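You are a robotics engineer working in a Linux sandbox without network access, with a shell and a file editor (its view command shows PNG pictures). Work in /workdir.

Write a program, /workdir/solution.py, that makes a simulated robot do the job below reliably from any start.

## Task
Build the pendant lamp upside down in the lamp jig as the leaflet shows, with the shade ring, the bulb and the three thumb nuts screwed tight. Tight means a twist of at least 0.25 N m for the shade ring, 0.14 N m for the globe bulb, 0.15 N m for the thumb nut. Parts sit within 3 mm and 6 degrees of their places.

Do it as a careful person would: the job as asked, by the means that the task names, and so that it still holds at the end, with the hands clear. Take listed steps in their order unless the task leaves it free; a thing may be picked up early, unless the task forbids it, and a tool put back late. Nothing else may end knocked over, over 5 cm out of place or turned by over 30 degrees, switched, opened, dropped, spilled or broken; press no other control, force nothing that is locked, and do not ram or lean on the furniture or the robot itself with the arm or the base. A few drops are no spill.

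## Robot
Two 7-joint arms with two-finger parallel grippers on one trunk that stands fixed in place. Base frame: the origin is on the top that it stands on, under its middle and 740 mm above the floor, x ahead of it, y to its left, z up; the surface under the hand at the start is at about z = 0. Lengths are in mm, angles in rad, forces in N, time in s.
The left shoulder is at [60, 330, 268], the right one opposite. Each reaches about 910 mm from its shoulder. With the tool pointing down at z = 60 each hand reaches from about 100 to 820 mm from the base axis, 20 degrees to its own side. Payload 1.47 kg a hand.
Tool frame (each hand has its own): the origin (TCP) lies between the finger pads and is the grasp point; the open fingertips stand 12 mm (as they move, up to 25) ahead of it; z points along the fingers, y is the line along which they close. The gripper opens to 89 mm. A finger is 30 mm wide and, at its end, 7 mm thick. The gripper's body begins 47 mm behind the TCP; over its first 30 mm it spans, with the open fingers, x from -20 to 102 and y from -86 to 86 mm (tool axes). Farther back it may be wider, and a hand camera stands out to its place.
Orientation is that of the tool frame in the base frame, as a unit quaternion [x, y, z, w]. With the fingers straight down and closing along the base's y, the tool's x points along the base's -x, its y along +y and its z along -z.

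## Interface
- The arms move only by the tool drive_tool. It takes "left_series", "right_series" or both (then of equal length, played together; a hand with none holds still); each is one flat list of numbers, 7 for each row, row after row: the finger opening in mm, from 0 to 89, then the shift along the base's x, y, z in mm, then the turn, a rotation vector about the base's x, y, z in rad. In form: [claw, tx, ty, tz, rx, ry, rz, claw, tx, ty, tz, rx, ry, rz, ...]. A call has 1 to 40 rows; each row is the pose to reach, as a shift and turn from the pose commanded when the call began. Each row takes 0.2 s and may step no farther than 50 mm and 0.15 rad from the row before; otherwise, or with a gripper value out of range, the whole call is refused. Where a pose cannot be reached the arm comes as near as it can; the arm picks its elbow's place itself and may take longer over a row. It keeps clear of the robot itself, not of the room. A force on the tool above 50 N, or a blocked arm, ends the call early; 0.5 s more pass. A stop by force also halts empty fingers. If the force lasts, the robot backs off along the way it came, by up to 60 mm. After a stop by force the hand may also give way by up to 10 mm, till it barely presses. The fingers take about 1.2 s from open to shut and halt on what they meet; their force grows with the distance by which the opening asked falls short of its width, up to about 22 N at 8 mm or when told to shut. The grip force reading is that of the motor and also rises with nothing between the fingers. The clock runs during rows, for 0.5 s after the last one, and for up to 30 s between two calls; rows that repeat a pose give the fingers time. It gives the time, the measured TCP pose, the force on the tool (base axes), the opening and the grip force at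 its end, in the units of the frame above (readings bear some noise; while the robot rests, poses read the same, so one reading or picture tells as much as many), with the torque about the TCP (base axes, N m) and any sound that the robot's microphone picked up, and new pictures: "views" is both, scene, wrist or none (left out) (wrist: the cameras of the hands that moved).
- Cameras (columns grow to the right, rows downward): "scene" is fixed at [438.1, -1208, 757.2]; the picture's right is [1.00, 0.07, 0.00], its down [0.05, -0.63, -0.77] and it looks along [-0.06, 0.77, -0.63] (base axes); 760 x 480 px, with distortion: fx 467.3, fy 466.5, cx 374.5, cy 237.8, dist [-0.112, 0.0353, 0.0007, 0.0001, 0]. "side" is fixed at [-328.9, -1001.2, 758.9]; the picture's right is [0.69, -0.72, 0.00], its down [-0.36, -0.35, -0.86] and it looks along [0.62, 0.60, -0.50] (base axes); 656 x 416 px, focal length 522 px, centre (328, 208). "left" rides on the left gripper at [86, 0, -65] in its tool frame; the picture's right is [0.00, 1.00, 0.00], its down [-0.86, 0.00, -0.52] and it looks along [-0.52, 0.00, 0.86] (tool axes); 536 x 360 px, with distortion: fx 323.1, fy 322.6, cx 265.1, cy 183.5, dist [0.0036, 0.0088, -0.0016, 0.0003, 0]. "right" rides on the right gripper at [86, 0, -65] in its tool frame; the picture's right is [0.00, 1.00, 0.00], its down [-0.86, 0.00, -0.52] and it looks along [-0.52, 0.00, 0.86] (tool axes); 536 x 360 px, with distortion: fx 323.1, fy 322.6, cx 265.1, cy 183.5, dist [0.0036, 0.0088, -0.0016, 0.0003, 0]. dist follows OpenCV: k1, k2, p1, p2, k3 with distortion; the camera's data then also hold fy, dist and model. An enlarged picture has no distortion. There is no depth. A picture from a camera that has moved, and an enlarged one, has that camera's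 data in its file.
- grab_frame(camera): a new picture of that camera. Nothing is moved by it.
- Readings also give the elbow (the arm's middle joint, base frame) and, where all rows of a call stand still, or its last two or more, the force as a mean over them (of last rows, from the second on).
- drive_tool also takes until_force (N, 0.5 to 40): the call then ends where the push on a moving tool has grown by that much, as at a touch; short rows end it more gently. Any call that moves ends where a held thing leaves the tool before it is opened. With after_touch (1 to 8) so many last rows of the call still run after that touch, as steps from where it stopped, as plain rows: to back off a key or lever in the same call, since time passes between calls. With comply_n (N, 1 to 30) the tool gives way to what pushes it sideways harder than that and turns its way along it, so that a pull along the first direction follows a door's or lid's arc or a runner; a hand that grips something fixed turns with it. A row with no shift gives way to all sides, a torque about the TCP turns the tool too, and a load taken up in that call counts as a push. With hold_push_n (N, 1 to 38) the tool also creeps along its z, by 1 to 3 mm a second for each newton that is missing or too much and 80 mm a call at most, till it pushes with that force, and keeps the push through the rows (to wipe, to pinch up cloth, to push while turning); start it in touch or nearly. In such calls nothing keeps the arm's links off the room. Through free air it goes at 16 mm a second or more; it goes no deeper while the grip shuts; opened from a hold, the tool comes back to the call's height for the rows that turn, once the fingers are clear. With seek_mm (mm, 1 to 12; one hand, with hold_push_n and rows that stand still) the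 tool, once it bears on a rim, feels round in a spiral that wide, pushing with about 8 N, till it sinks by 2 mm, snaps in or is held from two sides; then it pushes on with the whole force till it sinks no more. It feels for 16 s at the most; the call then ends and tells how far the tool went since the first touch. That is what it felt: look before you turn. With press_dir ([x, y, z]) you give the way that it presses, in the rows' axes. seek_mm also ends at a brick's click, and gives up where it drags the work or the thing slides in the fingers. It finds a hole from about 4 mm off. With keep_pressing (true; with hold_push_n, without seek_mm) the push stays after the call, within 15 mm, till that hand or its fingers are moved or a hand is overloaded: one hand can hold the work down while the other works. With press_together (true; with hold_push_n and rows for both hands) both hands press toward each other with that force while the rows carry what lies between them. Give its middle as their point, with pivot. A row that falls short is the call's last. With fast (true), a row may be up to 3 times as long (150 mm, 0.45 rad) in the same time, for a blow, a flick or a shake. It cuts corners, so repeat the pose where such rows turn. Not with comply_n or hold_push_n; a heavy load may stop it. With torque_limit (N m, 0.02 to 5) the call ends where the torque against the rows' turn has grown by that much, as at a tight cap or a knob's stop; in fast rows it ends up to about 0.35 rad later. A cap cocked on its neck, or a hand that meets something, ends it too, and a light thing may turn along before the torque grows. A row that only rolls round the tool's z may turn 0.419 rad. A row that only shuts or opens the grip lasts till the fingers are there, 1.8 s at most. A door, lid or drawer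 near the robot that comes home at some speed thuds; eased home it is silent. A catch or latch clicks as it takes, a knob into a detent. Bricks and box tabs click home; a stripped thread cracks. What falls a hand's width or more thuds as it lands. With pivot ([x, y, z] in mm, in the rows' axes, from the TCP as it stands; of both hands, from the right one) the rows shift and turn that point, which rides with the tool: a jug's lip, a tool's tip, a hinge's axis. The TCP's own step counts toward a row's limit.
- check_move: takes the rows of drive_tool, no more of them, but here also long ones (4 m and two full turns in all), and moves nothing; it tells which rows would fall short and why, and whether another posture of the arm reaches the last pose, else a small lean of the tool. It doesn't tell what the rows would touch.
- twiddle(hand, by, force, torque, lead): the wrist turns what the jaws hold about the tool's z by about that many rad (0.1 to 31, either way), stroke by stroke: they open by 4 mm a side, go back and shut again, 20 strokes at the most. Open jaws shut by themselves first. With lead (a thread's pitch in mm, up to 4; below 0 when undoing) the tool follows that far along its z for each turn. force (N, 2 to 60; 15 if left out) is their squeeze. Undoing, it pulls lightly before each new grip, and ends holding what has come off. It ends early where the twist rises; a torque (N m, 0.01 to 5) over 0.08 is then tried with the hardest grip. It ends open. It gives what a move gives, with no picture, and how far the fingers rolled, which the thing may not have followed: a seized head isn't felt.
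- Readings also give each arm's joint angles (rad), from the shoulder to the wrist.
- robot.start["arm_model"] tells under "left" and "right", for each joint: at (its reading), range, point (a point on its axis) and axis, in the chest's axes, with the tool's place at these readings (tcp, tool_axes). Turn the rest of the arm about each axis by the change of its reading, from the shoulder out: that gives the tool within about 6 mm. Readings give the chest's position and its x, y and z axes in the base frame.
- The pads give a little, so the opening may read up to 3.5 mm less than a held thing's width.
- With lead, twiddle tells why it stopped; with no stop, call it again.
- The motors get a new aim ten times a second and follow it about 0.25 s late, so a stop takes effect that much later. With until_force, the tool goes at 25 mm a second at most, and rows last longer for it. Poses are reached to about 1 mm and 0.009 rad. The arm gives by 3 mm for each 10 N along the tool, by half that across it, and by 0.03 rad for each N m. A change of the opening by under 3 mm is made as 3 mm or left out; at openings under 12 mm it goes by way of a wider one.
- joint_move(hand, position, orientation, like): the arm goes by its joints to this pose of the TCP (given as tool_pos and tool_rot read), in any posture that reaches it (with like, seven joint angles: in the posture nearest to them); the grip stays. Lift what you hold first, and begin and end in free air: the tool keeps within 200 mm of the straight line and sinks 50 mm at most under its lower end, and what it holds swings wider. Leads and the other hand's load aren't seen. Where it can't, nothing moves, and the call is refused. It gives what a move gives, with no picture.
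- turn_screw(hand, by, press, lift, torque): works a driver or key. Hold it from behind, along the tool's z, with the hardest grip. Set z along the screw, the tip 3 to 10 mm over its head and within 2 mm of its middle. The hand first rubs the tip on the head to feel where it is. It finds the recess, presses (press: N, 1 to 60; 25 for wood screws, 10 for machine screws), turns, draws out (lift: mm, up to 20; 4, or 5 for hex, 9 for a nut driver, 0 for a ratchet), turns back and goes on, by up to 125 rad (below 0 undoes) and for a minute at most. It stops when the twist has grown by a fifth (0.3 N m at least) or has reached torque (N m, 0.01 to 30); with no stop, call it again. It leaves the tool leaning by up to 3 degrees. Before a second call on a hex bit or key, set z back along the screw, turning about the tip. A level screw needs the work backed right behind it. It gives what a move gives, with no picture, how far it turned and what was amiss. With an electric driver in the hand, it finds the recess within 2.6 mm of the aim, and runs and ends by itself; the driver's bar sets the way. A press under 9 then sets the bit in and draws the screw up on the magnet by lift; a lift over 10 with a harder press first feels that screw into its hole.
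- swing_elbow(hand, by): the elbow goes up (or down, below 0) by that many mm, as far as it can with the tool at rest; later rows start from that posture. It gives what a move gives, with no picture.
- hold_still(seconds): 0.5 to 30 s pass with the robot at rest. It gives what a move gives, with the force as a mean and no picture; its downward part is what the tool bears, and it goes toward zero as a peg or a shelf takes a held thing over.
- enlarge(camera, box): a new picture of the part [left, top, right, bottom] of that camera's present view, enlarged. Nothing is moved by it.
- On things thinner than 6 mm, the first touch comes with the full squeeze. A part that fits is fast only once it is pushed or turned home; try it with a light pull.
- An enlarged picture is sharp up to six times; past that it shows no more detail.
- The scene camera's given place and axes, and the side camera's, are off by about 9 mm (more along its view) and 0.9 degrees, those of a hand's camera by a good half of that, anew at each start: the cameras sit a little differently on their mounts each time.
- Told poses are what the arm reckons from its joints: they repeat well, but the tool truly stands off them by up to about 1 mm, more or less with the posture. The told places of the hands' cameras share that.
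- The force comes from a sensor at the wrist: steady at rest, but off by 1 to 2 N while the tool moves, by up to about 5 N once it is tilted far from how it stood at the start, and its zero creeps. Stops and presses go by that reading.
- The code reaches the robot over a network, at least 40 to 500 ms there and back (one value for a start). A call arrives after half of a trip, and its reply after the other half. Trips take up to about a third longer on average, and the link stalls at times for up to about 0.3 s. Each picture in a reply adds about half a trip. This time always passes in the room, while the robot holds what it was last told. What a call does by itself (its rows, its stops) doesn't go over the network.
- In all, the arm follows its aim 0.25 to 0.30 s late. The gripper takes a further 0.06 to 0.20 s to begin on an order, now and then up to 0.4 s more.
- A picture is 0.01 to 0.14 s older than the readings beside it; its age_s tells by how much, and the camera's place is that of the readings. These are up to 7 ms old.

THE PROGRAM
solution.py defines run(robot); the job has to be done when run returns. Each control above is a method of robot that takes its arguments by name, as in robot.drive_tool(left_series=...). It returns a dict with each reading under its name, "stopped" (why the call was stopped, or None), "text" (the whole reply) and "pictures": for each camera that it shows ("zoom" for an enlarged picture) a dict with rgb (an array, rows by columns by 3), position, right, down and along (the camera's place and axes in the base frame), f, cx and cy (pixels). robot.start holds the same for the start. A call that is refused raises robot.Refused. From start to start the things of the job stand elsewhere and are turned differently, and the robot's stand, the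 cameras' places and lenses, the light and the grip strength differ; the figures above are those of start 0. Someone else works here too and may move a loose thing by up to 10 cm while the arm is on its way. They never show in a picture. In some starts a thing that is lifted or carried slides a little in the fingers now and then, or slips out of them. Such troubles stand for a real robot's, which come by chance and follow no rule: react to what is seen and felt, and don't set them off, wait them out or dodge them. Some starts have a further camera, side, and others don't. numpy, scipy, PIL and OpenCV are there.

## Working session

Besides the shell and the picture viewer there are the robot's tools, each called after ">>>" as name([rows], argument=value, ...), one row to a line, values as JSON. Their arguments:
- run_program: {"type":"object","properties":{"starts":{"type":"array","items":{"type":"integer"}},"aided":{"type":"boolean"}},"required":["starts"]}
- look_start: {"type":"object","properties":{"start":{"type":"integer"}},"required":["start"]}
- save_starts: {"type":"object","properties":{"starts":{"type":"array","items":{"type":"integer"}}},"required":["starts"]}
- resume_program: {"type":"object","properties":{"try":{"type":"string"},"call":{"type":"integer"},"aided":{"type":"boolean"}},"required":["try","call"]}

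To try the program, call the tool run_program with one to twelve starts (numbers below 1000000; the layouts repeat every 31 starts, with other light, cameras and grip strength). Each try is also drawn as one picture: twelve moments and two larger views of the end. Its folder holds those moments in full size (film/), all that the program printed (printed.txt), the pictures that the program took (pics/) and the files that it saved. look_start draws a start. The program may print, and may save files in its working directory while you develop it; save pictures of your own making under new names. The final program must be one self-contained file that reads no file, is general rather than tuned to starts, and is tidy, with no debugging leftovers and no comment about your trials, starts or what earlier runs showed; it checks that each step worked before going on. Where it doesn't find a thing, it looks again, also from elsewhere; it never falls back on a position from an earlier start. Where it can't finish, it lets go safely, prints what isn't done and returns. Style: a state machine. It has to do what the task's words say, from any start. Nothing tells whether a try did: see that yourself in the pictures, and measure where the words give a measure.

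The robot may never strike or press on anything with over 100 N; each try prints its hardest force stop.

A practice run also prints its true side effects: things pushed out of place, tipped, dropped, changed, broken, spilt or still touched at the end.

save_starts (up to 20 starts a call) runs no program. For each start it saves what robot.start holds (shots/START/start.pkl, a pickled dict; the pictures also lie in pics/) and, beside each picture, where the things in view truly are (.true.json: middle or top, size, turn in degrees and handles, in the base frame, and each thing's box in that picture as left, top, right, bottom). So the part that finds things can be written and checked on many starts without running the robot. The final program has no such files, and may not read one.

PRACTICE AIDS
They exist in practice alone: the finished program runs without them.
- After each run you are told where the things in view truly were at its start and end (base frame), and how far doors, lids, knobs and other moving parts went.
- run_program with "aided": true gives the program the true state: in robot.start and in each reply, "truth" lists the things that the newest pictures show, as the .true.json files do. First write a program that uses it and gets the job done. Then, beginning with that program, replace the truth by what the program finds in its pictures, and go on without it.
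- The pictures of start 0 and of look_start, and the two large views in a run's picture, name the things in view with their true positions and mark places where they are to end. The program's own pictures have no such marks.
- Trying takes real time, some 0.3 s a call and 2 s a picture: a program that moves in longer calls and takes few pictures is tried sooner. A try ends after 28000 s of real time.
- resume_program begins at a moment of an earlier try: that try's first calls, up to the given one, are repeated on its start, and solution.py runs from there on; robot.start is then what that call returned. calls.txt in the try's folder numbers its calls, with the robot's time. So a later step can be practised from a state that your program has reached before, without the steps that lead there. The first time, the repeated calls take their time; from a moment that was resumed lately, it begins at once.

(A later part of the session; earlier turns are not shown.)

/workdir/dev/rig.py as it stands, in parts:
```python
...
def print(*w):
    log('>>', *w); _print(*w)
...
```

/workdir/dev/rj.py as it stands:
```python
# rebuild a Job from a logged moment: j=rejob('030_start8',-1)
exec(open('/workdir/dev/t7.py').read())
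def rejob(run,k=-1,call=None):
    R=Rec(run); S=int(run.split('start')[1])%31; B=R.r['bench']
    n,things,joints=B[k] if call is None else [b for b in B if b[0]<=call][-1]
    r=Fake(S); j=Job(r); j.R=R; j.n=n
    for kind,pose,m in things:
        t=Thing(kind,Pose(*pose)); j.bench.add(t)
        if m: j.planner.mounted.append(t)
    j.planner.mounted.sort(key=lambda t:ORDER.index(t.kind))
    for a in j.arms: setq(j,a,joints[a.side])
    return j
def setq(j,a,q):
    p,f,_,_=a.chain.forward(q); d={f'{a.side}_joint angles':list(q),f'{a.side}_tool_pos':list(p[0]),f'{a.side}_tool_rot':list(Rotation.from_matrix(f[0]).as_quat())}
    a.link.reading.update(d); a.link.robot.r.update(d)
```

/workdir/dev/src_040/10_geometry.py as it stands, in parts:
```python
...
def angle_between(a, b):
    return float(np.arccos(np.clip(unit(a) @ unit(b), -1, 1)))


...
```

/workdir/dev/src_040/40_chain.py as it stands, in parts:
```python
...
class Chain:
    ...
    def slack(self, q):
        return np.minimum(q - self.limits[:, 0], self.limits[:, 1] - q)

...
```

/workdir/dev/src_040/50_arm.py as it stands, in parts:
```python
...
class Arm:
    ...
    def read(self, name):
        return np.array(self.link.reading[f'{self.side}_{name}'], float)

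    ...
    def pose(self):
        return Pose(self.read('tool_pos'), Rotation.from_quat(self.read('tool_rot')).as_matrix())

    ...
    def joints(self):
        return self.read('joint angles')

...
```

>>> run_program(starts=[1037,1041,1043,1046,1047,1050,1051,1057,1061,1064,1075,1076])

```text
start 1037: the program ran to its end; ended at 1321 s after 494 calls; force stops 0; side effects: none; picture: runs/040_start1037/film.png
truly, at the start (base frame, mm): lamp socket middle [161.0, -237.0, 51.0], turned 139.0 degrees; neck sleeve middle [209.0, 83.0, 16.0], turned -51.0 degrees; brass collar middle [291.0, -204.0, 6.0], turned -137.0 degrees; dome shade middle [555.0, 272.0, 47.0], turned 98.0 degrees; heat washer middle [297.0, -58.0, 17.0], turned -110.0 degrees; wire guard middle [439.0, -622.0, 34.0], turned 99.0 degrees; shade ring middle [497.0, -88.0, 7.0], turned 152.0 degrees; globe bulb middle [325.0, -287.0, 20.0], turned 86.0 degrees; thumb nut middle [410.0, -443.0, 8.0], turned 141.0 degrees; thumb nut middle [497.0, 44.0, 8.0], turned 119.0 degrees; thumb nut middle [535.0, -196.0, 8.0], turned -170.0 degrees; lamp leaflet middle [680.0, -177.0, 133.0], turned -90.0 degrees; washer rest middle [297.0, -58.0, 8.0], turned -110.0 degrees; socket block middle [485.0, -310.0, 19.0], turned -90.0 degrees
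truly, at the end (base frame, mm): lamp socket middle [405.0, -130.0, 66.0], turned 87.0 degrees; brass collar middle [406.0, -130.0, 89.0], turned -129.0 degrees; dome shade middle [406.0, -129.0, 142.0], turned 21.0 degrees; heat washer middle [406.0, -129.0, 100.0], turned -29.0 degrees; wire guard middle [399.0, -137.0, 209.0], turned 142.0 degrees; shade ring middle [405.0, -130.0, 109.0], turned 130.0 degrees; globe bulb middle [405.0, -130.0, 137.0], turned -172.0 degrees; thumb nut middle [365.0, -27.0, 186.0], turned -174.0 degrees; thumb nut middle [337.0, -215.0, 186.0], turned 70.0 degrees; thumb nut middle [539.0, -51.0, 10.0], turned 136.0 degrees
ALIGN: stopped (right hand): the held thing left the tool; the commanded pose is now the measured one
Looking for the nut.
No way is known to bring the nut to the jig.
Looking for the nut.
No way is known to bring the nut to the jig.
Looking for the nut.
No way is known to bring the nut to the jig.
Not done: nut.

start 1041: the program ran to its end; ended at 1629 s after 537 calls; force stops 0; side effects: none; picture: runs/040_start1041/film.png
truly, at the start (base frame, mm): lamp socket middle [400.0, -410.0, 51.0], turned -11.0 degrees; neck sleeve middle [201.0, -252.0, 16.0], turned 118.0 degrees; brass collar middle [157.0, 53.0, 6.0], turned 44.0 degrees; dome shade middle [417.0, 291.0, 47.0], turned 94.0 degrees; heat washer middle [310.0, 38.0, 17.0], turned -88.0 degrees; wire guard middle [529.0, -621.0, 34.0], turned -166.0 degrees; shade ring middle [261.0, -78.0, 7.0], turned 59.0 degrees; globe bulb middle [316.0, -460.0, 20.0], turned 30.0 degrees; thumb nut middle [429.0, 13.0, 8.0], turned -165.0 degrees; thumb nut middle [308.0, -242.0, 8.0], turned -20.0 degrees; thumb nut middle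 [345.0, -324.0, 8.0], turned 97.0 degrees; socket block middle [485.0, -310.0, 19.0], turned -90.0 degrees; washer rest middle [310.0, 38.0, 8.0], turned -88.0 degrees; lamp leaflet middle [652.0, -89.0, 133.0], turned -86.0 degrees
truly, at the end (base frame, mm): lamp socket middle [405.0, -129.0, 66.0], turned 88.0 degrees; neck sleeve middle [405.0, -130.0, 67.0], turned 113.0 degrees; dome shade middle [405.0, -130.0, 142.0], turned -95.0 degrees; heat washer middle [406.0, -130.0, 100.0], turned -92.0 degrees; wire guard middle [415.0, -130.0, 209.0], turned -95.0 degrees; shade ring middle [405.0, -129.0, 109.0], turned 106.0 degrees; globe bulb middle [405.0, -129.0, 137.0], turned 177.0 degrees; thumb nut middle [515.0, -140.0, 186.0], turned -114.0 degrees; thumb nut middle [342.0, -220.0, 186.0], turned -30.0 degrees; thumb nut middle [358.0, -31.0, 186.0], turned 87.0 degrees
The lamp is built.

start 1043: the program ran to its end; ended at 1672 s after 595 calls; force stops 0; side effects: none; picture: runs/040_start1043/film.png
truly, at the start (base frame, mm): lamp socket middle [389.0, -343.0, 51.0], turned -148.0 degrees; neck sleeve middle [252.0, -432.0, 16.0], turned -153.0 degrees; brass collar middle [241.0, -46.0, 6.0], turned -122.0 degrees; dome shade middle [402.0, 313.0, 47.0], turned -96.0 degrees; heat washer middle [486.0, 22.0, 17.0], turned -119.0 degrees; wire guard middle [485.0, -586.0, 34.0], turned 43.0 degrees; shade ring middle [265.0, -187.0, 7.0], turned 177.0 degrees; globe bulb middle [548.0, -136.0, 20.0], turned 55.0 degrees; thumb nut middle [291.0, -125.0, 8.0], turned -78.0 degrees; thumb nut middle [410.0, -242.0, 8.0], turned 122.0 degrees; thumb nut middle [287.0, -258.0, 8.0], turned -109.0 degrees; washer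 rest middle [486.0, 22.0, 8.0], turned -119.0 degrees; lamp leaflet middle [674.0, -150.0, 133.0], turned -90.0 degrees; socket block middle [485.0, -310.0, 19.0], turned -90.0 degrees
truly, at the end (base frame, mm): lamp socket middle [405.0, -130.0, 66.0], turned -92.0 degrees; neck sleeve middle [405.0, -130.0, 67.0], turned -139.0 degrees; brass collar middle [405.0, -130.0, 89.0], turned -151.0 degrees; dome shade middle [404.0, -130.0, 142.0], turned -60.0 degrees; wire guard middle [395.0, -125.0, 209.0], turned 60.0 degrees; shade ring middle [405.0, -130.0, 109.0], turned 132.0 degrees; globe bulb middle [405.0, -130.0, 137.0], turned -147.0 degrees; thumb nut middle [309.0, -74.0, 186.0], turned -99.0 degrees; thumb nut middle [500.0, -75.0, 186.0], turned 153.0 degrees; thumb nut middle [404.0, -240.0, 186.0], turned -117.0 degrees
The lamp is built.

start 1046: the program ran to its end; ended at 1767 s after 544 calls; force stops 0; side effects: none; picture: runs/040_start1046/film.png
truly, at the start (base frame, mm): lamp socket middle [515.0, 76.0, 51.0], turned -139.0 degrees; neck sleeve middle [335.0, -267.0, 16.0], turned 157.0 degrees; brass collar middle [228.0, -37.0, 6.0], turned -104.0 degrees; dome shade middle [415.0, 313.0, 47.0], turned 41.0 degrees; heat washer middle [338.0, 10.0, 17.0], turned -88.0 degrees; wire guard middle [213.0, -505.0, 34.0], turned 6.0 degrees; shade ring middle [499.0, -59.0, 7.0], turned 159.0 degrees; globe bulb middle [467.0, -185.0, 20.0], turned 125.0 degrees; thumb nut middle [260.0, -249.0, 8.0], turned -80.0 degrees; thumb nut middle [171.0, -124.0, 8.0], turned -15.0 degrees; thumb nut middle [173.0, -196.0, 8.0], turned 43.0 degrees; washer rest middle [338.0, 10.0, 8.0], turned -88.0 degrees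; socket block middle [485.0, -310.0, 19.0], turned -90.0 degrees; lamp leaflet middle [667.0, -188.0, 133.0], turned -92.0 degrees
truly, at the end (base frame, mm): lamp socket middle [405.0, -129.0, 66.0], turned 89.0 degrees; neck sleeve middle [406.0, -130.0, 67.0], turned -131.0 degrees; brass collar middle [405.0, -130.0, 89.0], turned -136.0 degrees; dome shade middle [406.0, -129.0, 142.0], turned 133.0 degrees; heat washer middle [406.0, -129.0, 100.0], turned -90.0 degrees; wire guard middle [403.0, -118.0, 209.0], turned 13.0 degrees; shade ring middle [405.0, -129.0, 109.0], turned 141.0 degrees; globe bulb middle [405.0, -129.0, 137.0], turned 147.0 degrees; thumb nut middle [511.0, -162.0, 186.0], turned -74.0 degrees; thumb nut middle [325.0, -203.0, 186.0], turned -21.0 degrees; thumb nut middle [382.0, -21.0, 186.0], turned 86.0 degrees
GRIP: the fingers have missed the sleeve
The lamp is built.

start 1047: the program ran to its end; ended at 1550 s after 546 calls; force stops 0; side effects: none; picture: runs/040_start1047/film.png
truly, at the start (base frame, mm): lamp socket middle [191.0, -285.0, 51.0], turned -19.0 degrees; neck sleeve middle [302.0, -87.0, 16.0], turned -123.0 degrees; brass collar middle [324.0, -197.0, 6.0], turned -134.0 degrees; dome shade middle [529.0, 235.0, 47.0], turned -76.0 degrees; heat washer middle [317.0, 37.0, 17.0], turned -112.0 degrees; wire guard middle [488.0, -590.0, 34.0], turned -93.0 degrees; shade ring middle [491.0, 25.0, 7.0], turned 107.0 degrees; globe bulb middle [368.0, -349.0, 20.0], turned 58.0 degrees; thumb nut middle [407.0, -289.0, 8.0], turned -109.0 degrees; thumb nut middle [528.0, -446.0, 8.0], turned 168.0 degrees; thumb nut middle [504.0, -175.0, 8.0], turned -89.0 degrees; washer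 rest middle [317.0, 37.0, 8.0], turned -112.0 degrees; lamp leaflet middle [663.0, -143.0, 133.0], turned -91.0 degrees; socket block middle [485.0, -310.0, 19.0], turned -90.0 degrees
truly, at the end (base frame, mm): lamp socket middle [405.0, -129.0, 66.0], turned -93.0 degrees; neck sleeve middle [406.0, -129.0, 67.0], turned -140.0 degrees; brass collar middle [406.0, -129.0, 89.0], turned -124.0 degrees; dome shade middle [405.0, -128.0, 142.0], turned -155.0 degrees; heat washer middle [405.0, -129.0, 100.0], turned -147.0 degrees; wire guard middle [411.0, -119.0, 209.0], turned -35.0 degrees; shade ring middle [405.0, -129.0, 109.0], turned 91.0 degrees; globe bulb middle [405.0, -129.0, 137.0], turned 146.0 degrees; thumb nut middle [295.0, -119.0, 186.0], turned 166.0 degrees; thumb nut middle [468.0, -38.0, 186.0], turned -165.0 degrees; thumb nut middle [451.0, -228.0, 186.0], turned -105.0 degrees
The lamp is built.

start 1050: the program ran to its end; ended at 1658 s after 551 calls; force stops 0; side effects: none; picture: runs/040_start1050/film.png
truly, at the start (base frame, mm): lamp socket middle [396.0, -374.0, 51.0], turned 23.0 degrees; neck sleeve middle [482.0, -177.0, 16.0], turned -66.0 degrees; brass collar middle [211.0, -64.0, 6.0], turned 142.0 degrees; dome shade middle [443.0, 262.0, 47.0], turned -78.0 degrees; heat washer middle [376.0, 52.0, 17.0], turned -81.0 degrees; wire guard middle [579.0, -546.0, 34.0], turned 171.0 degrees; shade ring middle [243.0, -191.0, 7.0], turned 157.0 degrees; globe bulb middle [254.0, -456.0, 20.0], turned 169.0 degrees; thumb nut middle [405.0, -309.0, 8.0], turned 120.0 degrees; thumb nut middle [315.0, -91.0, 8.0], turned -44.0 degrees; thumb nut middle [333.0, -156.0, 8.0], turned -173.0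 degrees; washer rest middle [376.0, 52.0, 8.0], turned -81.0 degrees; lamp leaflet middle [661.0, -173.0, 133.0], turned -95.0 degrees; socket block middle [485.0, -310.0, 19.0], turned -90.0 degrees
truly, at the end (base frame, mm): lamp socket middle [405.0, -129.0, 66.0], turned 88.0 degrees; neck sleeve middle [406.0, -129.0, 67.0], turned -53.0 degrees; brass collar middle [406.0, -130.0, 89.0], turned 108.0 degrees; dome shade middle [405.0, -129.0, 142.0], turned 10.0 degrees; heat washer middle [405.0, -130.0, 100.0], turned -71.0 degrees; wire guard middle [415.0, -132.0, 209.0], turned -110.0 degrees; shade ring middle [405.0, -129.0, 109.0], turned -144.0 degrees; globe bulb middle [405.0, -129.0, 137.0], turned -122.0 degrees; thumb nut middle [508.0, -166.0, 186.0], turned 102.0 degrees; thumb nut middle [385.0, -21.0, 186.0], turned -33.0 degrees; thumb nut middle [321.0, -200.0, 186.0], turned 59.0 degrees
The lamp is built.

start 1051: the program ran to its end; ended at 1442 s after 576 calls; force stops 0; side effects: none; picture: runs/040_start1051/film.png
truly, at the start (base frame, mm): lamp socket middle [363.0, -284.0, 51.0], turned 103.0 degrees; neck sleeve middle [153.0, -103.0, 16.0], turned 107.0 degrees; brass collar middle [325.0, -196.0, 6.0], turned -86.0 degrees; dome shade middle [308.0, 287.0, 47.0], turned 14.0 degrees; heat washer middle [367.0, -3.0, 17.0], turned -91.0 degrees; wire guard middle [581.0, -593.0, 34.0], turned -175.0 degrees; shade ring middle [487.0, -64.0, 7.0], turned 148.0 degrees; globe bulb middle [284.0, -458.0, 20.0], turned -159.0 degrees; thumb nut middle [147.0, -190.0, 8.0], turned -26.0 degrees; thumb nut middle [329.0, -116.0, 8.0], turned -40.0 degrees; thumb nut middle [245.0, -254.0, 8.0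], turned 13.0 degrees; washer rest middle [367.0, -3.0, 8.0], turned -91.0 degrees; socket block middle [485.0, -310.0, 19.0], turned -90.0 degrees; lamp leaflet middle [671.0, -193.0, 133.0], turned -92.0 degrees
truly, at the end (base frame, mm): lamp socket middle [405.0, -129.0, 66.0], turned 87.0 degrees; neck sleeve middle [405.0, -129.0, 67.0], turned 131.0 degrees; brass collar middle [405.0, -129.0, 89.0], turned -78.0 degrees; dome shade middle [405.0, -129.0, 142.0], turned 157.0 degrees; heat washer middle [405.0, -129.0, 100.0], turned -99.0 degrees; wire guard middle [415.0, -126.0, 209.0], turned -83.0 degrees; shade ring middle [405.0, -129.0, 109.0], turned 124.0 degrees; globe bulb middle [405.0, -129.0, 137.0], turned -34.0 degrees; thumb nut middle [362.0, -230.0, 189.0], turned -106.0 degrees; thumb nut middle [340.0, -40.0, 186.0], turned -9.0 degrees; thumb nut middle [245.0, -254.0, 8.0], turned 13.0 degrees
Not done: nut, nut.

start 1057: the program ran to its end; ended at 1641 s after 581 calls; force stops 0; side effects: none; picture: runs/040_start1057/film.png
truly, at the start (base frame, mm): lamp socket middle [346.0, -406.0, 51.0], turned -2.0 degrees; neck sleeve middle [465.0, 3.0, 16.0], turned 21.0 degrees; brass collar middle [223.0, -62.0, 6.0], turned -178.0 degrees; dome shade middle [557.0, 316.0, 47.0], turned 140.0 degrees; heat washer middle [329.0, 38.0, 17.0], turned -87.0 degrees; wire guard middle [561.0, -603.0, 34.0], turned -94.0 degrees; shade ring middle [478.0, -99.0, 7.0], turned -64.0 degrees; globe bulb middle [354.0, -219.0, 20.0], turned -21.0 degrees; thumb nut middle [468.0, -179.0, 8.0], turned 81.0 degrees; thumb nut middle [375.0, -334.0, 8.0], turned -17.0 degrees; thumb nut middle [276.0, -122.0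, 8.0], turned 36.0 degrees; washer rest middle [329.0, 38.0, 8.0], turned -87.0 degrees; socket block middle [485.0, -310.0, 19.0], turned -90.0 degrees; lamp leaflet middle [674.0, -150.0, 133.0], turned -90.0 degrees
truly, at the end (base frame, mm): lamp socket middle [405.0, -130.0, 66.0], turned 88.0 degrees; neck sleeve middle [405.0, -130.0, 67.0], turned 9.0 degrees; brass collar middle [405.0, -130.0, 89.0], turned 149.0 degrees; dome shade middle [404.0, -131.0, 142.0], turned -92.0 degrees; heat washer middle [405.0, -131.0, 100.0], turned -104.0 degrees; wire guard middle [415.0, -131.0, 209.0], turned -92.0 degrees; shade ring middle [405.0, -130.0, 109.0], turned -95.0 degrees; globe bulb middle [405.0, -130.0, 137.0], turned -179.0 degrees; thumb nut middle [346.0, -224.0, 186.0], turned 57.0 degrees; thumb nut middle [352.0, -34.0, 186.0], turned 47.0 degrees; thumb nut middle [514.0, -134.0, 186.0], turned -76.0 degrees
GRIP: the fingers have missed the sleeve
The lamp is built.

start 1061: the program ran to its end; ended at 1856 s after 665 calls; force stops 0; side effects: none; picture: runs/040_start1061/film.png
truly, at the start (base frame, mm): lamp socket middle [353.0, -376.0, 51.0], turned 1.0 degrees; neck sleeve middle [211.0, 26.0, 16.0], turned -131.0 degrees; brass collar middle [200.0, -150.0, 6.0], turned -50.0 degrees; dome shade middle [502.0, 248.0, 47.0], turned -93.0 degrees; heat washer middle [359.0, 15.0, 17.0], turned -70.0 degrees; wire guard middle [506.0, -532.0, 34.0], turned 96.0 degrees; shade ring middle [477.0, -119.0, 7.0], turned -71.0 degrees; globe bulb middle [334.0, -200.0, 20.0], turned 0.0 degrees; thumb nut middle [121.0, -181.0, 8.0], turned 180.0 degrees; thumb nut middle [536.0, -24.0, 8.0], turned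 7.0 degrees; thumb nut middle [390.0, -267.0, 8.0], turned 70.0 degrees; washer rest middle [359.0, 15.0, 8.0], turned -70.0 degrees; socket block middle [485.0, -310.0, 19.0], turned -90.0 degrees; lamp leaflet middle [679.0, -145.0, 133.0], turned -89.0 degrees
truly, at the end (base frame, mm): lamp socket middle [405.0, -130.0, 66.0], turned 87.0 degrees; brass collar middle [405.0, -130.0, 89.0], turned -34.0 degrees; dome shade middle [405.0, -130.0, 142.0], turned -48.0 degrees; heat washer middle [405.0, -130.0, 100.0], turned -89.0 degrees; wire guard middle [407.0, -141.0, 209.0], turned -168.0 degrees; shade ring middle [405.0, -130.0, 109.0], turned -85.0 degrees; globe bulb middle [405.0, -130.0, 137.0], turned 151.0 degrees; thumb nut middle [487.0, -56.0, 186.0], turned -48.0 degrees; thumb nut middle [428.0, -238.0, 186.0], turned 90.0 degrees; thumb nut middle [301.0, -96.0, 186.0], turned -159.0 degrees
SET_ASIDE: stopped (right hand): the held thing left the tool; the commanded pose is now the measured one
Looking for the nut.
The lamp is built.

start 1064: the program ran to its end; ended at 1676 s after 580 calls; force stops 0; side effects: none; picture: runs/040_start1064/film.png
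truly, at the start (base frame, mm): lamp socket middle [527.0, -205.0, 23.0], turned -114.0 degrees; neck sleeve middle [439.0, 38.0, 16.0], turned -3.0 degrees; brass collar middle [304.0, -277.0, 6.0], turned -16.0 degrees; dome shade middle [480.0, 237.0, 47.0], turned 79.0 degrees; heat washer middle [261.0, -98.0, 17.0], turned -113.0 degrees; wire guard middle [515.0, -561.0, 34.0], turned -5.0 degrees; shade ring middle [280.0, 9.0, 7.0], turned 51.0 degrees; globe bulb middle [361.0, -397.0, 20.0], turned -23.0 degrees; thumb nut middle [243.0, -475.0, 8.0], turned -30.0 degrees; thumb nut middle [529.0, -136.0, 8.0], turned 168.0 degrees; thumb nut middle [175.0, -384.0, 8.0], turned -30.0 degrees; washer rest middle [261.0, -98.0, 8.0], turned -113.0 degrees; lamp leaflet middle [672.0, -168.0, 133.0], turned -89.0 degrees; socket block middle [485.0, -312.0, 19.0], turned -91.0 degrees
truly, at the end (base frame, mm): lamp socket middle [405.0, -130.0, 66.0], turned 87.0 degrees; neck sleeve middle [406.0, -130.0, 67.0], turned -22.0 degrees; brass collar middle [405.0, -129.0, 89.0], turned -4.0 degrees; dome shade middle [405.0, -130.0, 142.0], turned -94.0 degrees; heat washer middle [406.0, -130.0, 100.0], turned -161.0 degrees; wire guard middle [401.0, -121.0, 209.0], turned 26.0 degrees; shade ring middle [405.0, -130.0, 109.0], turned 3.0 degrees; globe bulb middle [405.0, -130.0, 137.0], turned 176.0 degrees; thumb nut middle [514.0, -138.0, 186.0], turned -22.0 degrees; thumb nut middle [357.0, -31.0, 186.0], turned 142.0 degrees; thumb nut middle [343.0, -221.0, 186.0], turned 45.0 degrees
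GRIP: the fingers do not get to the socket
The lamp is built.

start 1075: the program ran to its end; ended at 1702 s after 924 calls; force stops 0; side effects: none; picture: runs/040_start1075/film.png
truly, at the start (base frame, mm): lamp socket middle [370.0, -241.0, 51.0], turned 179.0 degrees; neck sleeve middle [262.0, -233.0, 16.0], turned -177.0 degrees; brass collar middle [134.0, -80.0, 6.0], turned 16.0 degrees; dome shade middle [548.0, 247.0, 47.0], turned 69.0 degrees; heat washer middle [443.0, -13.0, 17.0], turned -116.0 degrees; wire guard middle [354.0, -576.0, 34.0], turned -163.0 degrees; shade ring middle [269.0, 72.0, 7.0], turned 112.0 degrees; globe bulb middle [512.0, -205.0, 20.0], turned -41.0 degrees; thumb nut middle [196.0, -217.0, 8.0], turned -23.0 degrees; thumb nut middle [408.0, -296.0, 8.0], turned 26.0 degrees; thumb nut middle [294.0, -70.0, 8.0], turned -24.0 degrees; socket block middle [485.0, -310.0, 19.0], turned -90.0 degrees; washer rest middle [443.0, -13.0, 8.0], turned -116.0 degrees; lamp leaflet middle [682.0, -165.0, 133.0], turned -90.0 degrees
truly, at the end (base frame, mm): lamp socket middle [405.0, -131.0, 66.0], turned 90.0 degrees; neck sleeve middle [405.0, -131.0, 67.0], turned -157.0 degrees; brass collar middle [405.0, -131.0, 89.0], turned 53.0 degrees; dome shade middle [488.0, 31.0, 55.0], turned 107.0 degrees; heat washer middle [380.0, 121.0, 2.0], turned -101.0 degrees; wire guard middle [354.0, -576.0, 34.0], turned -163.0 degrees; shade ring middle [269.0, 72.0, 7.0], turned 112.0 degrees; globe bulb middle [540.0, -475.0, 20.0], turned 20.0 degrees; thumb nut middle [196.0, -217.0, 8.0], turned -23.0 degrees; thumb nut middle [380.0, -358.0, 8.0], turned 11.0 degrees; thumb nut middle [220.0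, -18.0, 8.0], turned -8.0 degrees
ALIGN: stopped (left hand): the held thing left the tool; the commanded pose is now the measured one
Looking for the shade.
Looking for the shade.
Looking for the shade.
Looking for the shade.
Looking for the shade.
Looking for the shade.
Looking for the shade.
No way is known to bring the shade to the jig.
Looking for the shade.
Looking for the shade.
No way is known to bring the shade to the jig.
Looking for the shade.
Looking for the shade.
Looking for the shade.
Looking for the shade.
Looking for the shade.
No way is known to bring the shade to the jig.
Not done: shade, washer, ring, bulb, guard, nut, nut, nut.

start 1076: the program ran to its end; ended at 1608 s after 565 calls; force stops 0; side effects: none; picture: runs/040_start1076/film.png
truly, at the start (base frame, mm): lamp socket middle [510.0, -175.0, 51.0], turned -50.0 degrees; neck sleeve middle [260.0, -83.0, 16.0], turned -55.0 degrees; brass collar middle [176.0, -192.0, 6.0], turned 117.0 degrees; dome shade middle [385.0, 288.0, 47.0], turned -29.0 degrees; heat washer middle [380.0, 43.0, 17.0], turned -110.0 degrees; wire guard middle [327.0, -608.0, 34.0], turned -106.0 degrees; shade ring middle [312.0, -217.0, 7.0], turned -92.0 degrees; globe bulb middle [401.0, -304.0, 20.0], turned 106.0 degrees; thumb nut middle [458.0, -14.0, 8.0], turned -110.0 degrees; thumb nut middle [194.0, -301.0, 8.0], turned -149.0 degrees; thumb nut middle [350.0, -134.0, 8.0], turned 65.0 degrees; washer rest middle [380.0, 43.0, 8.0], turned -110.0 degrees; socket block middle [485.0, -310.0, 19.0], turned -90.0 degrees; lamp leaflet middle [678.0, -179.0, 133.0], turned -91.0 degrees
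truly, at the end (base frame, mm): lamp socket middle [405.0, -130.0, 66.0], turned -93.0 degrees; neck sleeve middle [404.0, -130.0, 67.0], turned -44.0 degrees; brass collar middle [405.0, -130.0, 89.0], turned 130.0 degrees; dome shade middle [406.0, -129.0, 142.0], turned 145.0 degrees; heat washer middle [405.0, -130.0, 100.0], turned -100.0 degrees; wire guard middle [402.0, -119.0, 209.0], turned 25.0 degrees; shade ring middle [405.0, -130.0, 109.0], turned -92.0 degrees; globe bulb middle [405.0, -130.0, 137.0], turned -82.0 degrees; thumb nut middle [515.0, -138.0, 186.0], turned -112.0 degrees; thumb nut middle [359.0, -29.0, 186.0], turned 177.0 degrees; thumb nut middle [343.0, -219.0, 186.0], turned 130.0 degrees
The lamp is built.
```

```bash
cd /workdir; awk '/^APPROACH/{k=$5; new=1} /twidd/{if(new){printf " | %s",k; new=0}; match($0,/rolled: -?[0-9.]+/); printf " %.1f%s", substr($0,RSTART+8,RLENGTH-8), ($0~/torque asked/)?"T":($0~/stopped/)?"?":""} END{print ""}' runs/040_start1051/log.txt; n=$(grep -n "^APPROACH" runs/040_start1051/log.txt | tail -1 | cut -d: -f1); sed -n "$n,+95p" runs/040_start1051/log.txt | cut -c1-230
```

```text
 | ring 18.5 0.5T 0.0T | bulb 17.6 1.2T 0.0T | nut 18.7 15.7 4.0T 0.0T | nut 19.4 0.0? 0.0? 0.0? 0.0? 0.0? 0.0? 0.0? 0.0? 0.0? 0.0? 0.0? 0.0? 0.0?
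APPROACH t=1144.8 real=5111 right nut spot=None
  #432 1146.9 drive r p[202.1,-12.5,101.6] F[-0.8,0.4,0.1] M[-0.02,-0.11,0.05] g39.9 
  #433 1148.7 joint r p[180.1,-49.1,107.8] F[-0.5,0.2,0.0] M[0.0,-0.07,-0.02] g39.9 
   sight@434 150 [(0.64, 141)] moved [-0.4 -0.2  0. ] nut [180.  -49.1   0.2] tilt 0.0  
GRIP t=1148.7 real=5129 
  #435 1150.2 drive r p[180.2,-49.1,98.9] F[-0.2,-0.2,0.3] M[0.06,-0.03,-0.02] g39.9 
  #436 1153.4 driveF r p[180.1,-49.1,50.5] F[-0.6,-0.3,0.2] M[0.06,-0.09,-0.02] g39.9 
  #437 1155.4 driveF r p[179.8,-49.2,28.3] F[-0.6,0.0,0.3] M[0.02,-0.08,-0.02] g39.9 
  #438 1157.7 drive r p[179.8,-49.2,28.4] F[-0.8,-0.1,0.3] M[0.03,-0.09,-0.02] g22.1 
  #439 1159.7 drive r p[180.2,-49.4,68.5] F[-0.3,0.1,-0.1] M[0.0,-0.03,-0.02] g22.1 
ALIGN t=1159.7 real=5178 
  #440 1161.9 drive r p[179.7,-49.2,249.2] F[-0.4,0.0,0.3] M[0.04,-0.05,-0.03] g22.1 
  #441 1163.5 joint r p[289.9,-119.4,260.9] F[-0.5,-0.1,0.1] M[0.03,-0.06,-0.02] g22.1 
  #442 1165.1 joint r p[361.6,-230.6,272.8] F[-0.7,0.1,0.2] M[0.01,-0.08,-0.03] g22.1 
   fit59@443 (0.67, 116) 0.67 moved [-0.1  0.1  0.2] nut [ 361.6 -230.4  244.8] tilt 0.1  
   seat34@443 [(0.67, 303), (0.5, 93)] moved [ 0.4  0.7 -0.4] guard [ 405.8 -129.   175.5] tilt 0.3  yaw 126.3
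  #444 1167.2 drive r p[360.7,-230.0,238.2] F[-0.2,-0.2,-0.2] M[0.06,-0.03,-0.02] g22.1 
   fit60@445 (0.68, 116) 0.68 moved [-0. -0. -0.] nut [ 360.7 -229.8  210.2] tilt 0.2  
   seat35@445 [(0.62, 555), (0.52, 186)] moved [ 0.1  1.1 -0.8] guard [ 405.4 -128.5  175.2] tilt 0.4  yaw 126.1
INSERT t=1167.2 real=5219 
  #446 1169.2 drive r p[361.0,-229.0,221.4] F[-0.7,-0.2,0.3] M[0.05,-0.09,-0.02] g22.1 
  #447 1172.5 driveF r p[360.8,-229.2,213.2] F[0.0,0.0,0.0] M[0.03,-0.04,-0.03] g22.1 
  #448 1173.5 driveF r p[360.7,-229.4,212.1] F[0.2,-0.3,0.1] M[0.11,-0.08,-0.02] g22.1 
   fit61@449 (0.67, 116) 0.67 moved [0.  0.  0.1] nut [ 360.7 -229.1  184.2] tilt 0.6  
   lower 10.0 [0. 0. 0.] 0 height 9.6 ok
  #450 1176.0 driveF r p[360.9,-229.6,211.9] F[-0.2,-0.3,0.8] M[0.07,-0.06,-0.04] g22.1 stopped in row 4 (right hand): TOUCH
   fit62@451 (0.68, 116) 0.68 moved [ 0.1 -0.   0.1] nut [ 361.  -229.3  184.1] tilt 0.7  
   lower 7.5 [0. 0. 0.] 0 height 9.5 ok
  #452 1178.0 drive r p[361.0,-229.6,211.9] F[-0.3,0.1,0.5] M[0.01,-0.03,-0.02] g31.7 
  #453 1179.6 drive r p[360.4,-229.9,291.6] F[-0.4,0.0,0.1] M[0.03,-0.04,-0.02] g31.7 
   height nut 9.5
CHECK t=1179.6 real=5292 
   seat36@454 [(0.66, 294), (0.69, 23)] moved [ 0.3  1.8 -0.4] guard [ 405.1 -127.7  174.7] tilt 0.2  yaw 126.2
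   fit63@454 (0.6, 141) 0.59 moved [ 0.3 -1.2 -0.7] nut [ 361.1 -229.6  183.9] tilt 0.6  
   height nut 8.9
SCREW t=1179.6 real=5294 
  #455 1181.8 drive r p[360.4,-230.0,291.7] F[-0.4,-0.1,0.1] M[0.04,-0.04,-0.03] g37.0 
  #456 1182.8 drive r p[360.9,-228.1,262.0] F[-0.3,-0.3,0.3] M[0.08,-0.05,-0.02] g37.0 
  #457 1185.9 driveF r p[360.8,-227.9,214.0] F[-0.3,0.0,0.5] M[0.03,-0.03,-0.02] g37.0 
  #458 1186.9 driveF r p[360.9,-228.1,211.9] F[-0.3,-0.1,0.3] M[0.05,-0.03,-0.03] g37.0 
  #459 1187.9 drive r p[360.8,-228.1,211.7] F[-0.5,-0.3,0.2] M[0.07,-0.06,-0.02] g37.0 
  #460 1253.6 twidd r p[360.5,-229.3,207.1] F[-0.2,0.1,0.1] M[0.01,-0.01,-0.02] g32.3 fingers rolled: 19.373 / strokes: 7
  #461 1254.8 drive r p[360.5,-229.3,207.1] F[-0.1,-0.1,0.1] M[0.04,0.0,-0.02] g32.3 
  #462 1256.4 drive r p[359.5,-229.9,288.1] F[-0.3,-0.2,0.4] M[0.06,-0.05,-0.03] g32.3 
CHECK t=1256.4 real=5886 
   seat37@463 [(0.64, 381), (0.56, 41)] moved [-0.5  2.9 -0.2] guard [ 404.6 -126.8  174.4] tilt 0.5  yaw 126.2
   fit64@463 (0.58, 141) 0.59 moved [ 0.3 -1.5  2.9] nut [ 360.6 -228.9  182.4] tilt 1.5  
   height nut 7.2
SCREW t=1256.4 real=5890 
  #464 1258.6 drive r p[359.6,-229.9,287.6] F[-0.5,-0.2,0.4] M[0.07,-0.06,-0.03] g37.6 
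  #465 1259.6 drive r p[360.3,-227.2,260.4] F[-0.7,-0.3,0.4] M[0.07,-0.09,-0.03] g37.6 
  #466 1263.0 driveF r p[360.4,-226.9,212.7] F[-0.6,-0.2,0.4] M[0.06,-0.08,-0.02] g37.6 
  #467 1264.0 driveF r p[360.3,-227.0,211.0] F[-0.6,0.3,0.4] M[-0.01,-0.07,-0.02] g37.6 
  #468 1265.0 drive r p[360.3,-227.1,211.0] F[-0.5,0.1,0.4] M[0.02,-0.07,-0.02] g37.6 
  #469 1267.9 twidd r p[360.1,-227.9,210.9] F[-1.0,-1.0,0.4] M[0.02,-0.09,-0.03] g21.4 fingers rolled: 0.0 / strokes: 0 / stopped: the wrist has no room to roll
  #470 1269.5 drive r p[360.1,-227.9,210.8] F[-0.6,0.0,0.4] M[0.03,-0.08,-0.02] g33.7 
  #471 1271.1 drive r p[360.0,-227.1,291.1] F[-0.3,-0.1,0.4] M[0.04,-0.04,-0.03] g33.7 
CHECK t=1271.1 real=5986 
   seat38@472 [(0.62, 394), (0.5, 33)] moved [0.1 1.4 0.2] guard [ 405.  -128.2  174.9] tilt 0.4  yaw 126.3
   fit65@472 (0.59, 142) 0.6 moved [-0.1 -0.2 -0.2] nut [ 360.6 -229.   182.6] tilt 1.6  
   height nut 7.1
SCREW t=1271.1 real=5989 
  #473 1272.9 drive r p[360.9,-227.9,260.0] F[-0.4,0.1,0.4] M[0.02,-0.06,-0.03] g33.7 
  #474 1276.3 driveF r p[360.9,-228.3,211.5] F[-0.4,-0.4,0.4] M[0.1,-0.07,-0.03] g33.7 
  #475 1277.3 driveF r p[361.0,-228.7,210.4] F[-0.2,0.0,0.3] M[0.03,-0.02,-0.03] g33.7 
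  #476 1278.4 drive r p[360.9,-228.5,210.5] F[-0.5,0.3,0.2] M[-0.01,-0.05,-0.02] g33.7 
  #477 1281.3 twidd r p[361.0,-229.0,210.3] F[-0.7,-1.5,0.4] M[0.05,-0.04,-0.03] g21.4 fingers rolled: 0.0 / strokes: 0 / stopped: the wrist has no room to roll
  #478 1282.9 drive r p[360.9,-228.9,210.3] F[-0.4,-0.3,0.2] M[0.07,-0.05,-0.03] g33.7 
  #479 1284.7 drive r p[360.7,-228.1,291.3] F[-0.4,-0.2,0.5] M[0.06,-0.06,-0.03] g33.7 
CHECK t=1284.7 real=6053 
   seat39@480 [(0.65, 392), (0.58, 33)] moved [0.3 1.7 0.4] guard [ 405.2 -127.9  175.1] tilt 0.4  yaw 126.3
   fit66@480 (0.58, 141) 0.58 moved [-0.3 -0.4 -0. ] nut [ 360.8 -229.   182.6] tilt 1.5  
   height nut 6.9
SCREW t=1284.7 real=6056 
  #481 1286.7 drive r p[360.9,-228.2,260.8] F[0.0,-0.3,0.6] M[0.07,-0.03,-0.02] g33.7 
  #482 1289.9 driveF r p[360.6,-227.4,212.8] F[-0.4,-0.2,0.4] M[0.06,-0.06,-0.02] g33.7 
  #483 1290.9 driveF r p[361.3,-228.1,211.1] F[-0.5,-0.1,0.4] M[0.05,-0.07,-0.01] g33.7 
  #484 1291.9 drive r p[361.3,-228.2,211.0] F[-0.8,-0.3,0.2] M[0.08,-0.13,-0.02] g33.7 
  #485 1294.8 twidd r p[361.2,-228.6,210.1] F[-1.3,-1.8,0.6] M[0.0,-0.08,-0.03] g21.4 fingers rolled: 0.0 / strokes: 0 / stopped: the wrist has no room to roll
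  #486 1296.4 drive r p[361.2,-228.6,210.0] F[-0.7,-0.1,0.2] M[0.05,-0.11,-0.02] g33.7 
  #487 1298.0 drive r p[360.8,-228.3,290.4] F[-0.5,0.2,0.2] M[0.02,-0.07,-0.03] g33.7 
CHECK t=1298.0 real=6121 
   seat40@488 [(0.64, 392), (0.61, 34)] moved [ 0.3  1.8 -0.4] guard [ 405.3 -127.8  174.5] tilt 0.3  yaw 126.3
   fit67@488 (0.56, 141) 0.58 moved [ 0.1 -0.8  0.4] nut [ 361.1 -229.3  181.4] tilt 1.2  
   height nut 6.4
SCREW t=1298.0 real=6125 
  #489 1300.0 drive r p[360.7,-228.2,290.5] F[-0.5,0.3,0.2] M[0.0,-0.06,-0.03] g37.0 
  #490 1301.0 drive r p[361.3,-228.5,259.6] F[-0.8,0.0,0.5] M[0.05,-0.11,-0.03] g37.0 
  #491 1304.2 driveF r p[360.5,-228.0,211.5] F[-1.1,-0.2,0.5] M[0.06,-0.16,-0.02] g37.0 
  #492 1305.2 driveF r p[360.6,-227.8,209.7] F[-0.8,-0.1,0.5] M[0.06,-0.12,-0.03] g37.0 
  #493 1306.2 drive r p[361.2,-228.7,209.5] F[-0.6,-0.1,0.2] M[0.05,-0.09,-0.03] g37.0 
  #494 1308.7 twidd r p[361.1,-228.8,209.7] F[-0.9,-1.5,0.7] M[0.0,-0.08,-0.05] g21.4 fingers rolled: 0.0 / strokes: 0 / stopped: the wrist has no room to roll
  #495 1310.3 drive r p[361.2,-228.6,209.6] F[-0.5,-0.1,0.0] M[0.06,-0.08,-0.03] g33.7 
  #496 1312.1 drive r p[361.0,-228.0,289.8] F[-0.5,-0.2,0.2] M[0.07,-0.07,-0.03] g33.7 
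CHECK t=1312.1 real=6196 
   seat41@497 [(0.63, 388), (0.66, 34)] moved [0.3 2.1 0.2] guard [ 405.5 -127.6  174.9] tilt 0.4  yaw 126.3
```

```bash
cd /workdir; cat dev/src/40_chain.py | sed -n 1,115p; python3 - <<'E'
exec(open('/workdir/dev/rj.py').read())
j=rejob('040_start1051',-1)
for a in j.arms: print(a.side,a.joints,a.pose.p,np.degrees(a.pose.yaw),a.chain.slack(a.joints[None]))
print([ (n,J['right']) for n,_,J in j.R.r['bench'][-3:]])
for n in sorted(j.R.r['pics'])[-18:]:
    P=j.R.pic(n); print(n,P.tool.p,round(np.degrees(P.tool.yaw)),round(np.degrees(angle_between(P.tool.axis,-Z)),2))
E
grep -c "no room to roll" runs/0*/log.txt | grep -v ":0"; sed -n 455,472p runs/040_start1051/calls.txt | cut -c1-250
```

```text
# ---------------------------------------------------------------------------
# Kinematics and the bulk of an arm
# ---------------------------------------------------------------------------

WIDE = 88.8
LINK_BALLS = 10


def tip_reach(opening):
    """How far the fingertips stand ahead of the TCP; the fingers ride on 55 mm links."""
    return 11.0 + np.sqrt(55.0 ** 2 - (35.5 - (WIDE - opening) / 2) ** 2) - 42.0


def finger_solids(opening):
    half, tip = opening / 2, tip_reach(opening)
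    return [Slab((-15.5, side * half, tip - back), (15.5, side * (half + thick), tip - front))
            for side in (1, -1) for thick, front, back in ((7.3, 0, 16), (13, 16, 40), (30, 40, 75))]


@cache
def hand_balls(opening):
    """Balls (x, y, z, radius) in the tool frame that fill the fingers, the body and the camera."""
    half, tip = opening / 2, tip_reach(opening)
    balls = [(x, side * (half + out), tip - back, radius) for side in (1, -1)
             for out, back, radius, span in ((3.6, 3.6, 3.7, 12.5), (3.6, 10, 3.7, 12.5), (6, 20, 6.5, 9.5),
                                             (6, 32, 7, 9), (11, 46, 10, 8), (26, 61, 13, 6))
             for x in np.linspace(-span, span, 5 if radius < 5 else 3)]
    balls += [(x, side * (half + out), tip - 0.5, 0) for x, side, out in product((-15, 15), (1, -1), (0, 6.5))]
    balls += [(0, y, -68, 21) for y in (-30, 0, 30)] + [(0, y, -95, 30) for y in (-28, 28)]
    balls += [(0, 0, -125, 43), (0, 0, -165, 46), (55, 0, -100, 10), (72, 0, -88, 10), (-43, 0, -92, 19)]
    balls += [(x, y, z, 13) for y in (-9, 9) for x, z in ((86, -67), (93, -80))]
    return np.array(balls, float)


class Chain:
    """Kinematics of one arm; every method takes a batch of joint vectors."""

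    def __init__(self, model, chest):
        self.limits = np.array(model['range'])
        self.zero = np.array(model['at'])
        self.axes = unit(np.array(model['axis']) @ chest.R.T)
        self.points = chest(model['point'])
        self.tcp = chest(model['tcp'])
        self.tool = turn(turn_vector(chest.R @ np.array(model['tool_axes']).T))
        self.crosses = [np.cross(axis, np.eye(3)).T for axis in self.axes]
        self.shoulder = self.points[1]

    def forward(self, q):
        """Tool places, tool axes, joint places and joint axes."""
        q = np.atleast_2d(q) - self.zero
        R, shift = np.tile(np.eye(3), (len(q), 1, 1)), np.zeros((len(q), 3))
        points, axes = [], []
        for i, cross in enumerate(self.crosses):
            points.append(R @ self.points[i] + shift)
            axes.append(R @ self.axes[i])
            angle = q[:, i, None, None]
            R = R @ (np.eye(3) + np.sin(angle) * cross + (1 - np.cos(angle)) * (cross @ cross))
            shift = points[-1] - R @ self.points[i]
        return R @ self.tcp + shift, R @ self.tool, np.stack(points, 1), np.stack(axes, 1)

    def solve(self, q, p, R, free, roll=True, rounds=30):
        """Least joint motion toward the poses; gives the joints and which of them arrived."""
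        q = np.array(q, float)
        for _ in range(rounds):
            place, frame, points, axes = self.forward(q)
            if roll:
                spin, spins = turn_vector(R @ frame.transpose(0, 2, 1)), axes
            else:
                along = frame[:, :, 2]
                spin = np.cross(along, R[..., 2])
                spins = axes - along[:, None] * (axes * along[:, None]).sum(-1, keepdims=True)
            error = np.hstack([p - place, 300 * spin])
            miss = np.linalg.norm(error, axis=1)
            if miss.max() < 0.05:
                break
            J = np.concatenate([np.cross(axes, place[:, None] - points), 300 * spins], 2)[:, free]
            normal = J @ J.transpose(0, 2, 1) + 40 * np.eye(len(free))
            step = np.linalg.solve(normal, J @ error[..., None])[..., 0]
            q[:, free] += step / np.maximum(1, np.abs(step).max(1, keepdims=True) / 0.5)
        return q, (miss < 0.5) & ((frame[:, :, 2] * R[..., 2]).sum(-1) > 0)

    def postures(self, p, R):
        """Postures over a range of elbow swings that point the tool as asked, its roll aside."""
        sense = self.axes[0, 2]
        bearing = np.arctan2(p[1] - self.shoulder[1], p[0] - self.shoulder[0])
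        bends = (0.0,) if R[2, 2] < -0.95 else (0.0, 1.3, -1.3)
        seeds = [(sense * bearing - 0.8 * swivel, -0.2, swivel, 2.0, bend, 1.3, 0.0)
                 for swivel in np.linspace(-1.25, 1.25, 11) for bend in bends]
        q, arrived = self.solve(seeds, p, R, [0, 1, 3, 4, 5], roll=False)
        q[:, [0, 4]] = wrap(q[:, [0, 4]])
        q = q[arrived & (self.slack(q)[:, :6].min(1) > 0.06) & (q[:, 1] > -1.0)]
        return q[np.unique(np.round(q, 1), axis=0, return_index=True)[1]]

    def rolled(self, q, R):
        """The same postures with the last joint set so that the tool has the axes R."""
        _, frame, _, axes = self.forward(q)
        q = q.copy()
        sine = (np.cross(frame[:, :, 0], R[:, 0]) * axes[:, 6]).sum(1)
        q[:, 6] = wrap(q[:, 6] + np.arctan2(sine, frame[:, :, 0] @ R[:, 0]))
        return q

    def slack(self, q):
        return np.minimum(q - self.limits[:, 0], self.limits[:, 1] - q)

    def link_balls(self, q):
        """Centres (posture, ball, 3) and radii of balls that fill the links."""
        place, frame, points, axes = self.forward(q)
        shoulder, elbow, wrist = points[:, 1], points[:, 3], points[:, 4]
        forearm = axes[:, 4] * np.sign(((wrist - elbow) * axes[:, 4]).sum(1, keepdims=True))
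        centres = [shoulder + (points[:, 2] - shoulder) * t for t in (0.35, 0.7)] + [elbow]
        centres += [wrist - forearm * back for back in (320, 240, 160, 80, 0)]
        centres += [place - frame[:, :, 2] * back for back in (247, 200)]
        return np.stack(centres, 1), np.array([75, 70, 85, 70, 55, 55, 60, 70, 62, 50], float)
left [-0.05 -0.25  0.    1.89  0.    1.5   0.21] [460.33 350.36 370.6 ] 15.013528226968859 [[3.   1.77 3.05 1.27 3.05 1.61 2.84]]
right [-1.31 -1.37  0.83  2.26  0.9   1.95  2.93] [ 361.54 -228.09  291.19] 155.12610476703767 [[1.75 0.66 2.23 0.9  2.16 1.15 0.12]]
[(412, array([-0.99, -0.25, -0.01,  1.9 , -0.  ,  1.5 ,  0.31])), (431, array([1.09, 0.2 , 0.04, 2.17, 0.03, 1.29, 0.06])), (575, array([-1.31, -1.37,  0.83,  2.26,  0.9 ,  1.95,  2.93]))]
445 [ 360.7 -230.   238.2] 7 0.26
449 [ 360.7 -229.4  212.1] 7 0.35
451 [ 360.9 -229.6  211.9] 7 0.31
454 [ 360.4 -229.9  291.6] 7 0.27
463 [ 359.5 -229.9  288.1] 156 0.54
472 [ 360.  -227.1  291.1] 156 0.67
480 [ 360.7 -228.1  291.3] 155 0.51
488 [ 360.8 -228.3  290.4] 155 0.22
497 [ 361.  -228.   289.8] 155 0.27
506 [ 361.  -228.2  290.3] 155 0.29
515 [ 361.1 -228.5  289.6] 155 0.28
524 [ 360.9 -228.   291.1] 155 0.57
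533 [ 360.2 -228.3  290.2] 155 0.23
541 [ 360.6 -228.3  291. ] 155 0.24
550 [ 361.1 -228.3  290.9] 155 0.3
558 [ 361.3 -228.4  290.9] 155 0.38
567 [ 361.9 -228.2  290.5] 155 0.37
575 [ 361.  -228.6  290.9] 155 0.45
runs/040_start1051/log.txt:13
455 1181.8 s drive_tool
456 1182.8 s drive_tool
457 1185.9 s drive_tool
458 1186.9 s drive_tool
459 1187.9 s drive_tool
460 1253.6 s twiddle
461 1254.8 s drive_tool
462 1256.4 s drive_tool
463 1256.6 s grab_frame
464 1258.6 s drive_tool
465 1259.6 s drive_tool
466 1263.0 s drive_tool
467 1264.0 s drive_tool
468 1265.0 s drive_tool
469 1267.9 s twiddle
470 1269.5 s drive_tool
471 1271.1 s drive_tool
472 1271.4 s grab_frame
```

```bash
cd /workdir; tail -5 runs/040_start1051/log.txt | cut -c1-160; cat runs/0[34]*/log.txt | grep twidd | sed 's/.*strokes: [0-9]*//' | sort | uniq -c; python3 - <<'E'
import pickle,glob,numpy as np
np.set_printoptions(precision=2,suppress=True)
rows=[]
for d in sorted(glob.glob('/workdir/runs/0[34][079]_*')):
    try: B=pickle.load(open(d+'/rec.pkl','rb'))['bench']
    except Exception: continue
    last=0
    for n,things,J in B:
        m=[t for t in things if t[2]]
        if len(m)>last and len(m) in (6,7,9,10,11):
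            for s in J: rows.append((abs(J[s][2]),d[-13:],len(m),s,J[s]))
        last=len(m)
rows.sort(key=lambda r:r[4][1]); print(len(rows))
for r in rows[:14]: print(r[1:])
E
```

```text
   fit77@575 (0.58, 141) 0.59 moved [-0.1 -0.4 -0.7] nut [ 361.6 -229.2  181.8] tilt 1.3  
   height nut 6.6
FINISH t=1438.1 real=6666 
  #576 1442.1 joint r p[277.2,-665.6,369.9] F[-0.4,-0.1,0.4] M[0.07,-0.05,-0.02] g33.7 
>> Not done: nut, nut.
    369 
    567  / stopped: the twist at the wrist rose to the torque asked for
     13  / stopped: the wrist has no room to roll
376
('039_start1039', 10, 'right', array([ 0.66, -0.98,  0.07,  2.6 ,  0.06,  1.52, -0.2 ]))
('039_start1027', 10, 'left', array([ 1.01, -0.93, -0.45,  2.5 , -0.36,  1.52, -1.53]))
('039_start1049', 10, 'left', array([ 0.53, -0.93, -0.42,  2.52, -0.34,  1.52, -0.95]))
('039_start1032', 10, 'right', array([-0.24, -0.78,  0.52,  2.43,  0.36,  1.43,  1.72]))
('037_start1045', 9, 'right', array([-0.27, -0.77,  0.51,  2.41,  0.35,  1.44,  1.5 ]))
('037_start1035', 10, 'right', array([-0.34, -0.72,  0.53,  2.4 ,  0.34,  1.4 ,  2.1 ]))
('040_start1064', 10, 'right', array([-0.3 , -0.72,  0.5 ,  2.4 ,  0.32,  1.4 ,  1.96]))
('037_start1038', 9, 'right', array([-0.13, -0.7 ,  0.68,  2.32,  0.42,  1.41,  2.2 ]))
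('039_start1033', 10, 'right', array([-0.28, -0.7 ,  0.48,  2.39,  0.31,  1.4 ,  1.85]))
('037_start1031', 10, 'right', array([-0.16, -0.68,  0.4 ,  2.41,  0.25,  1.37,  1.47]))
('037_start1048', 10, 'right', array([-0.19, -0.68,  0.41,  2.4 ,  0.26,  1.38,  1.46]))
('040_start1050', 10, 'right', array([ 0.15, -0.68,  0.23,  2.44,  0.15,  1.37,  0.51]))
('037_start1025', 10, 'right', array([ 0.45, -0.65,  0.01,  2.44,  0.01,  1.35, -0.55]))
('037_start1042', 10, 'right', array([ 0.54, -0.65, -0.07,  2.44, -0.04,  1.35,  0.62]))
```

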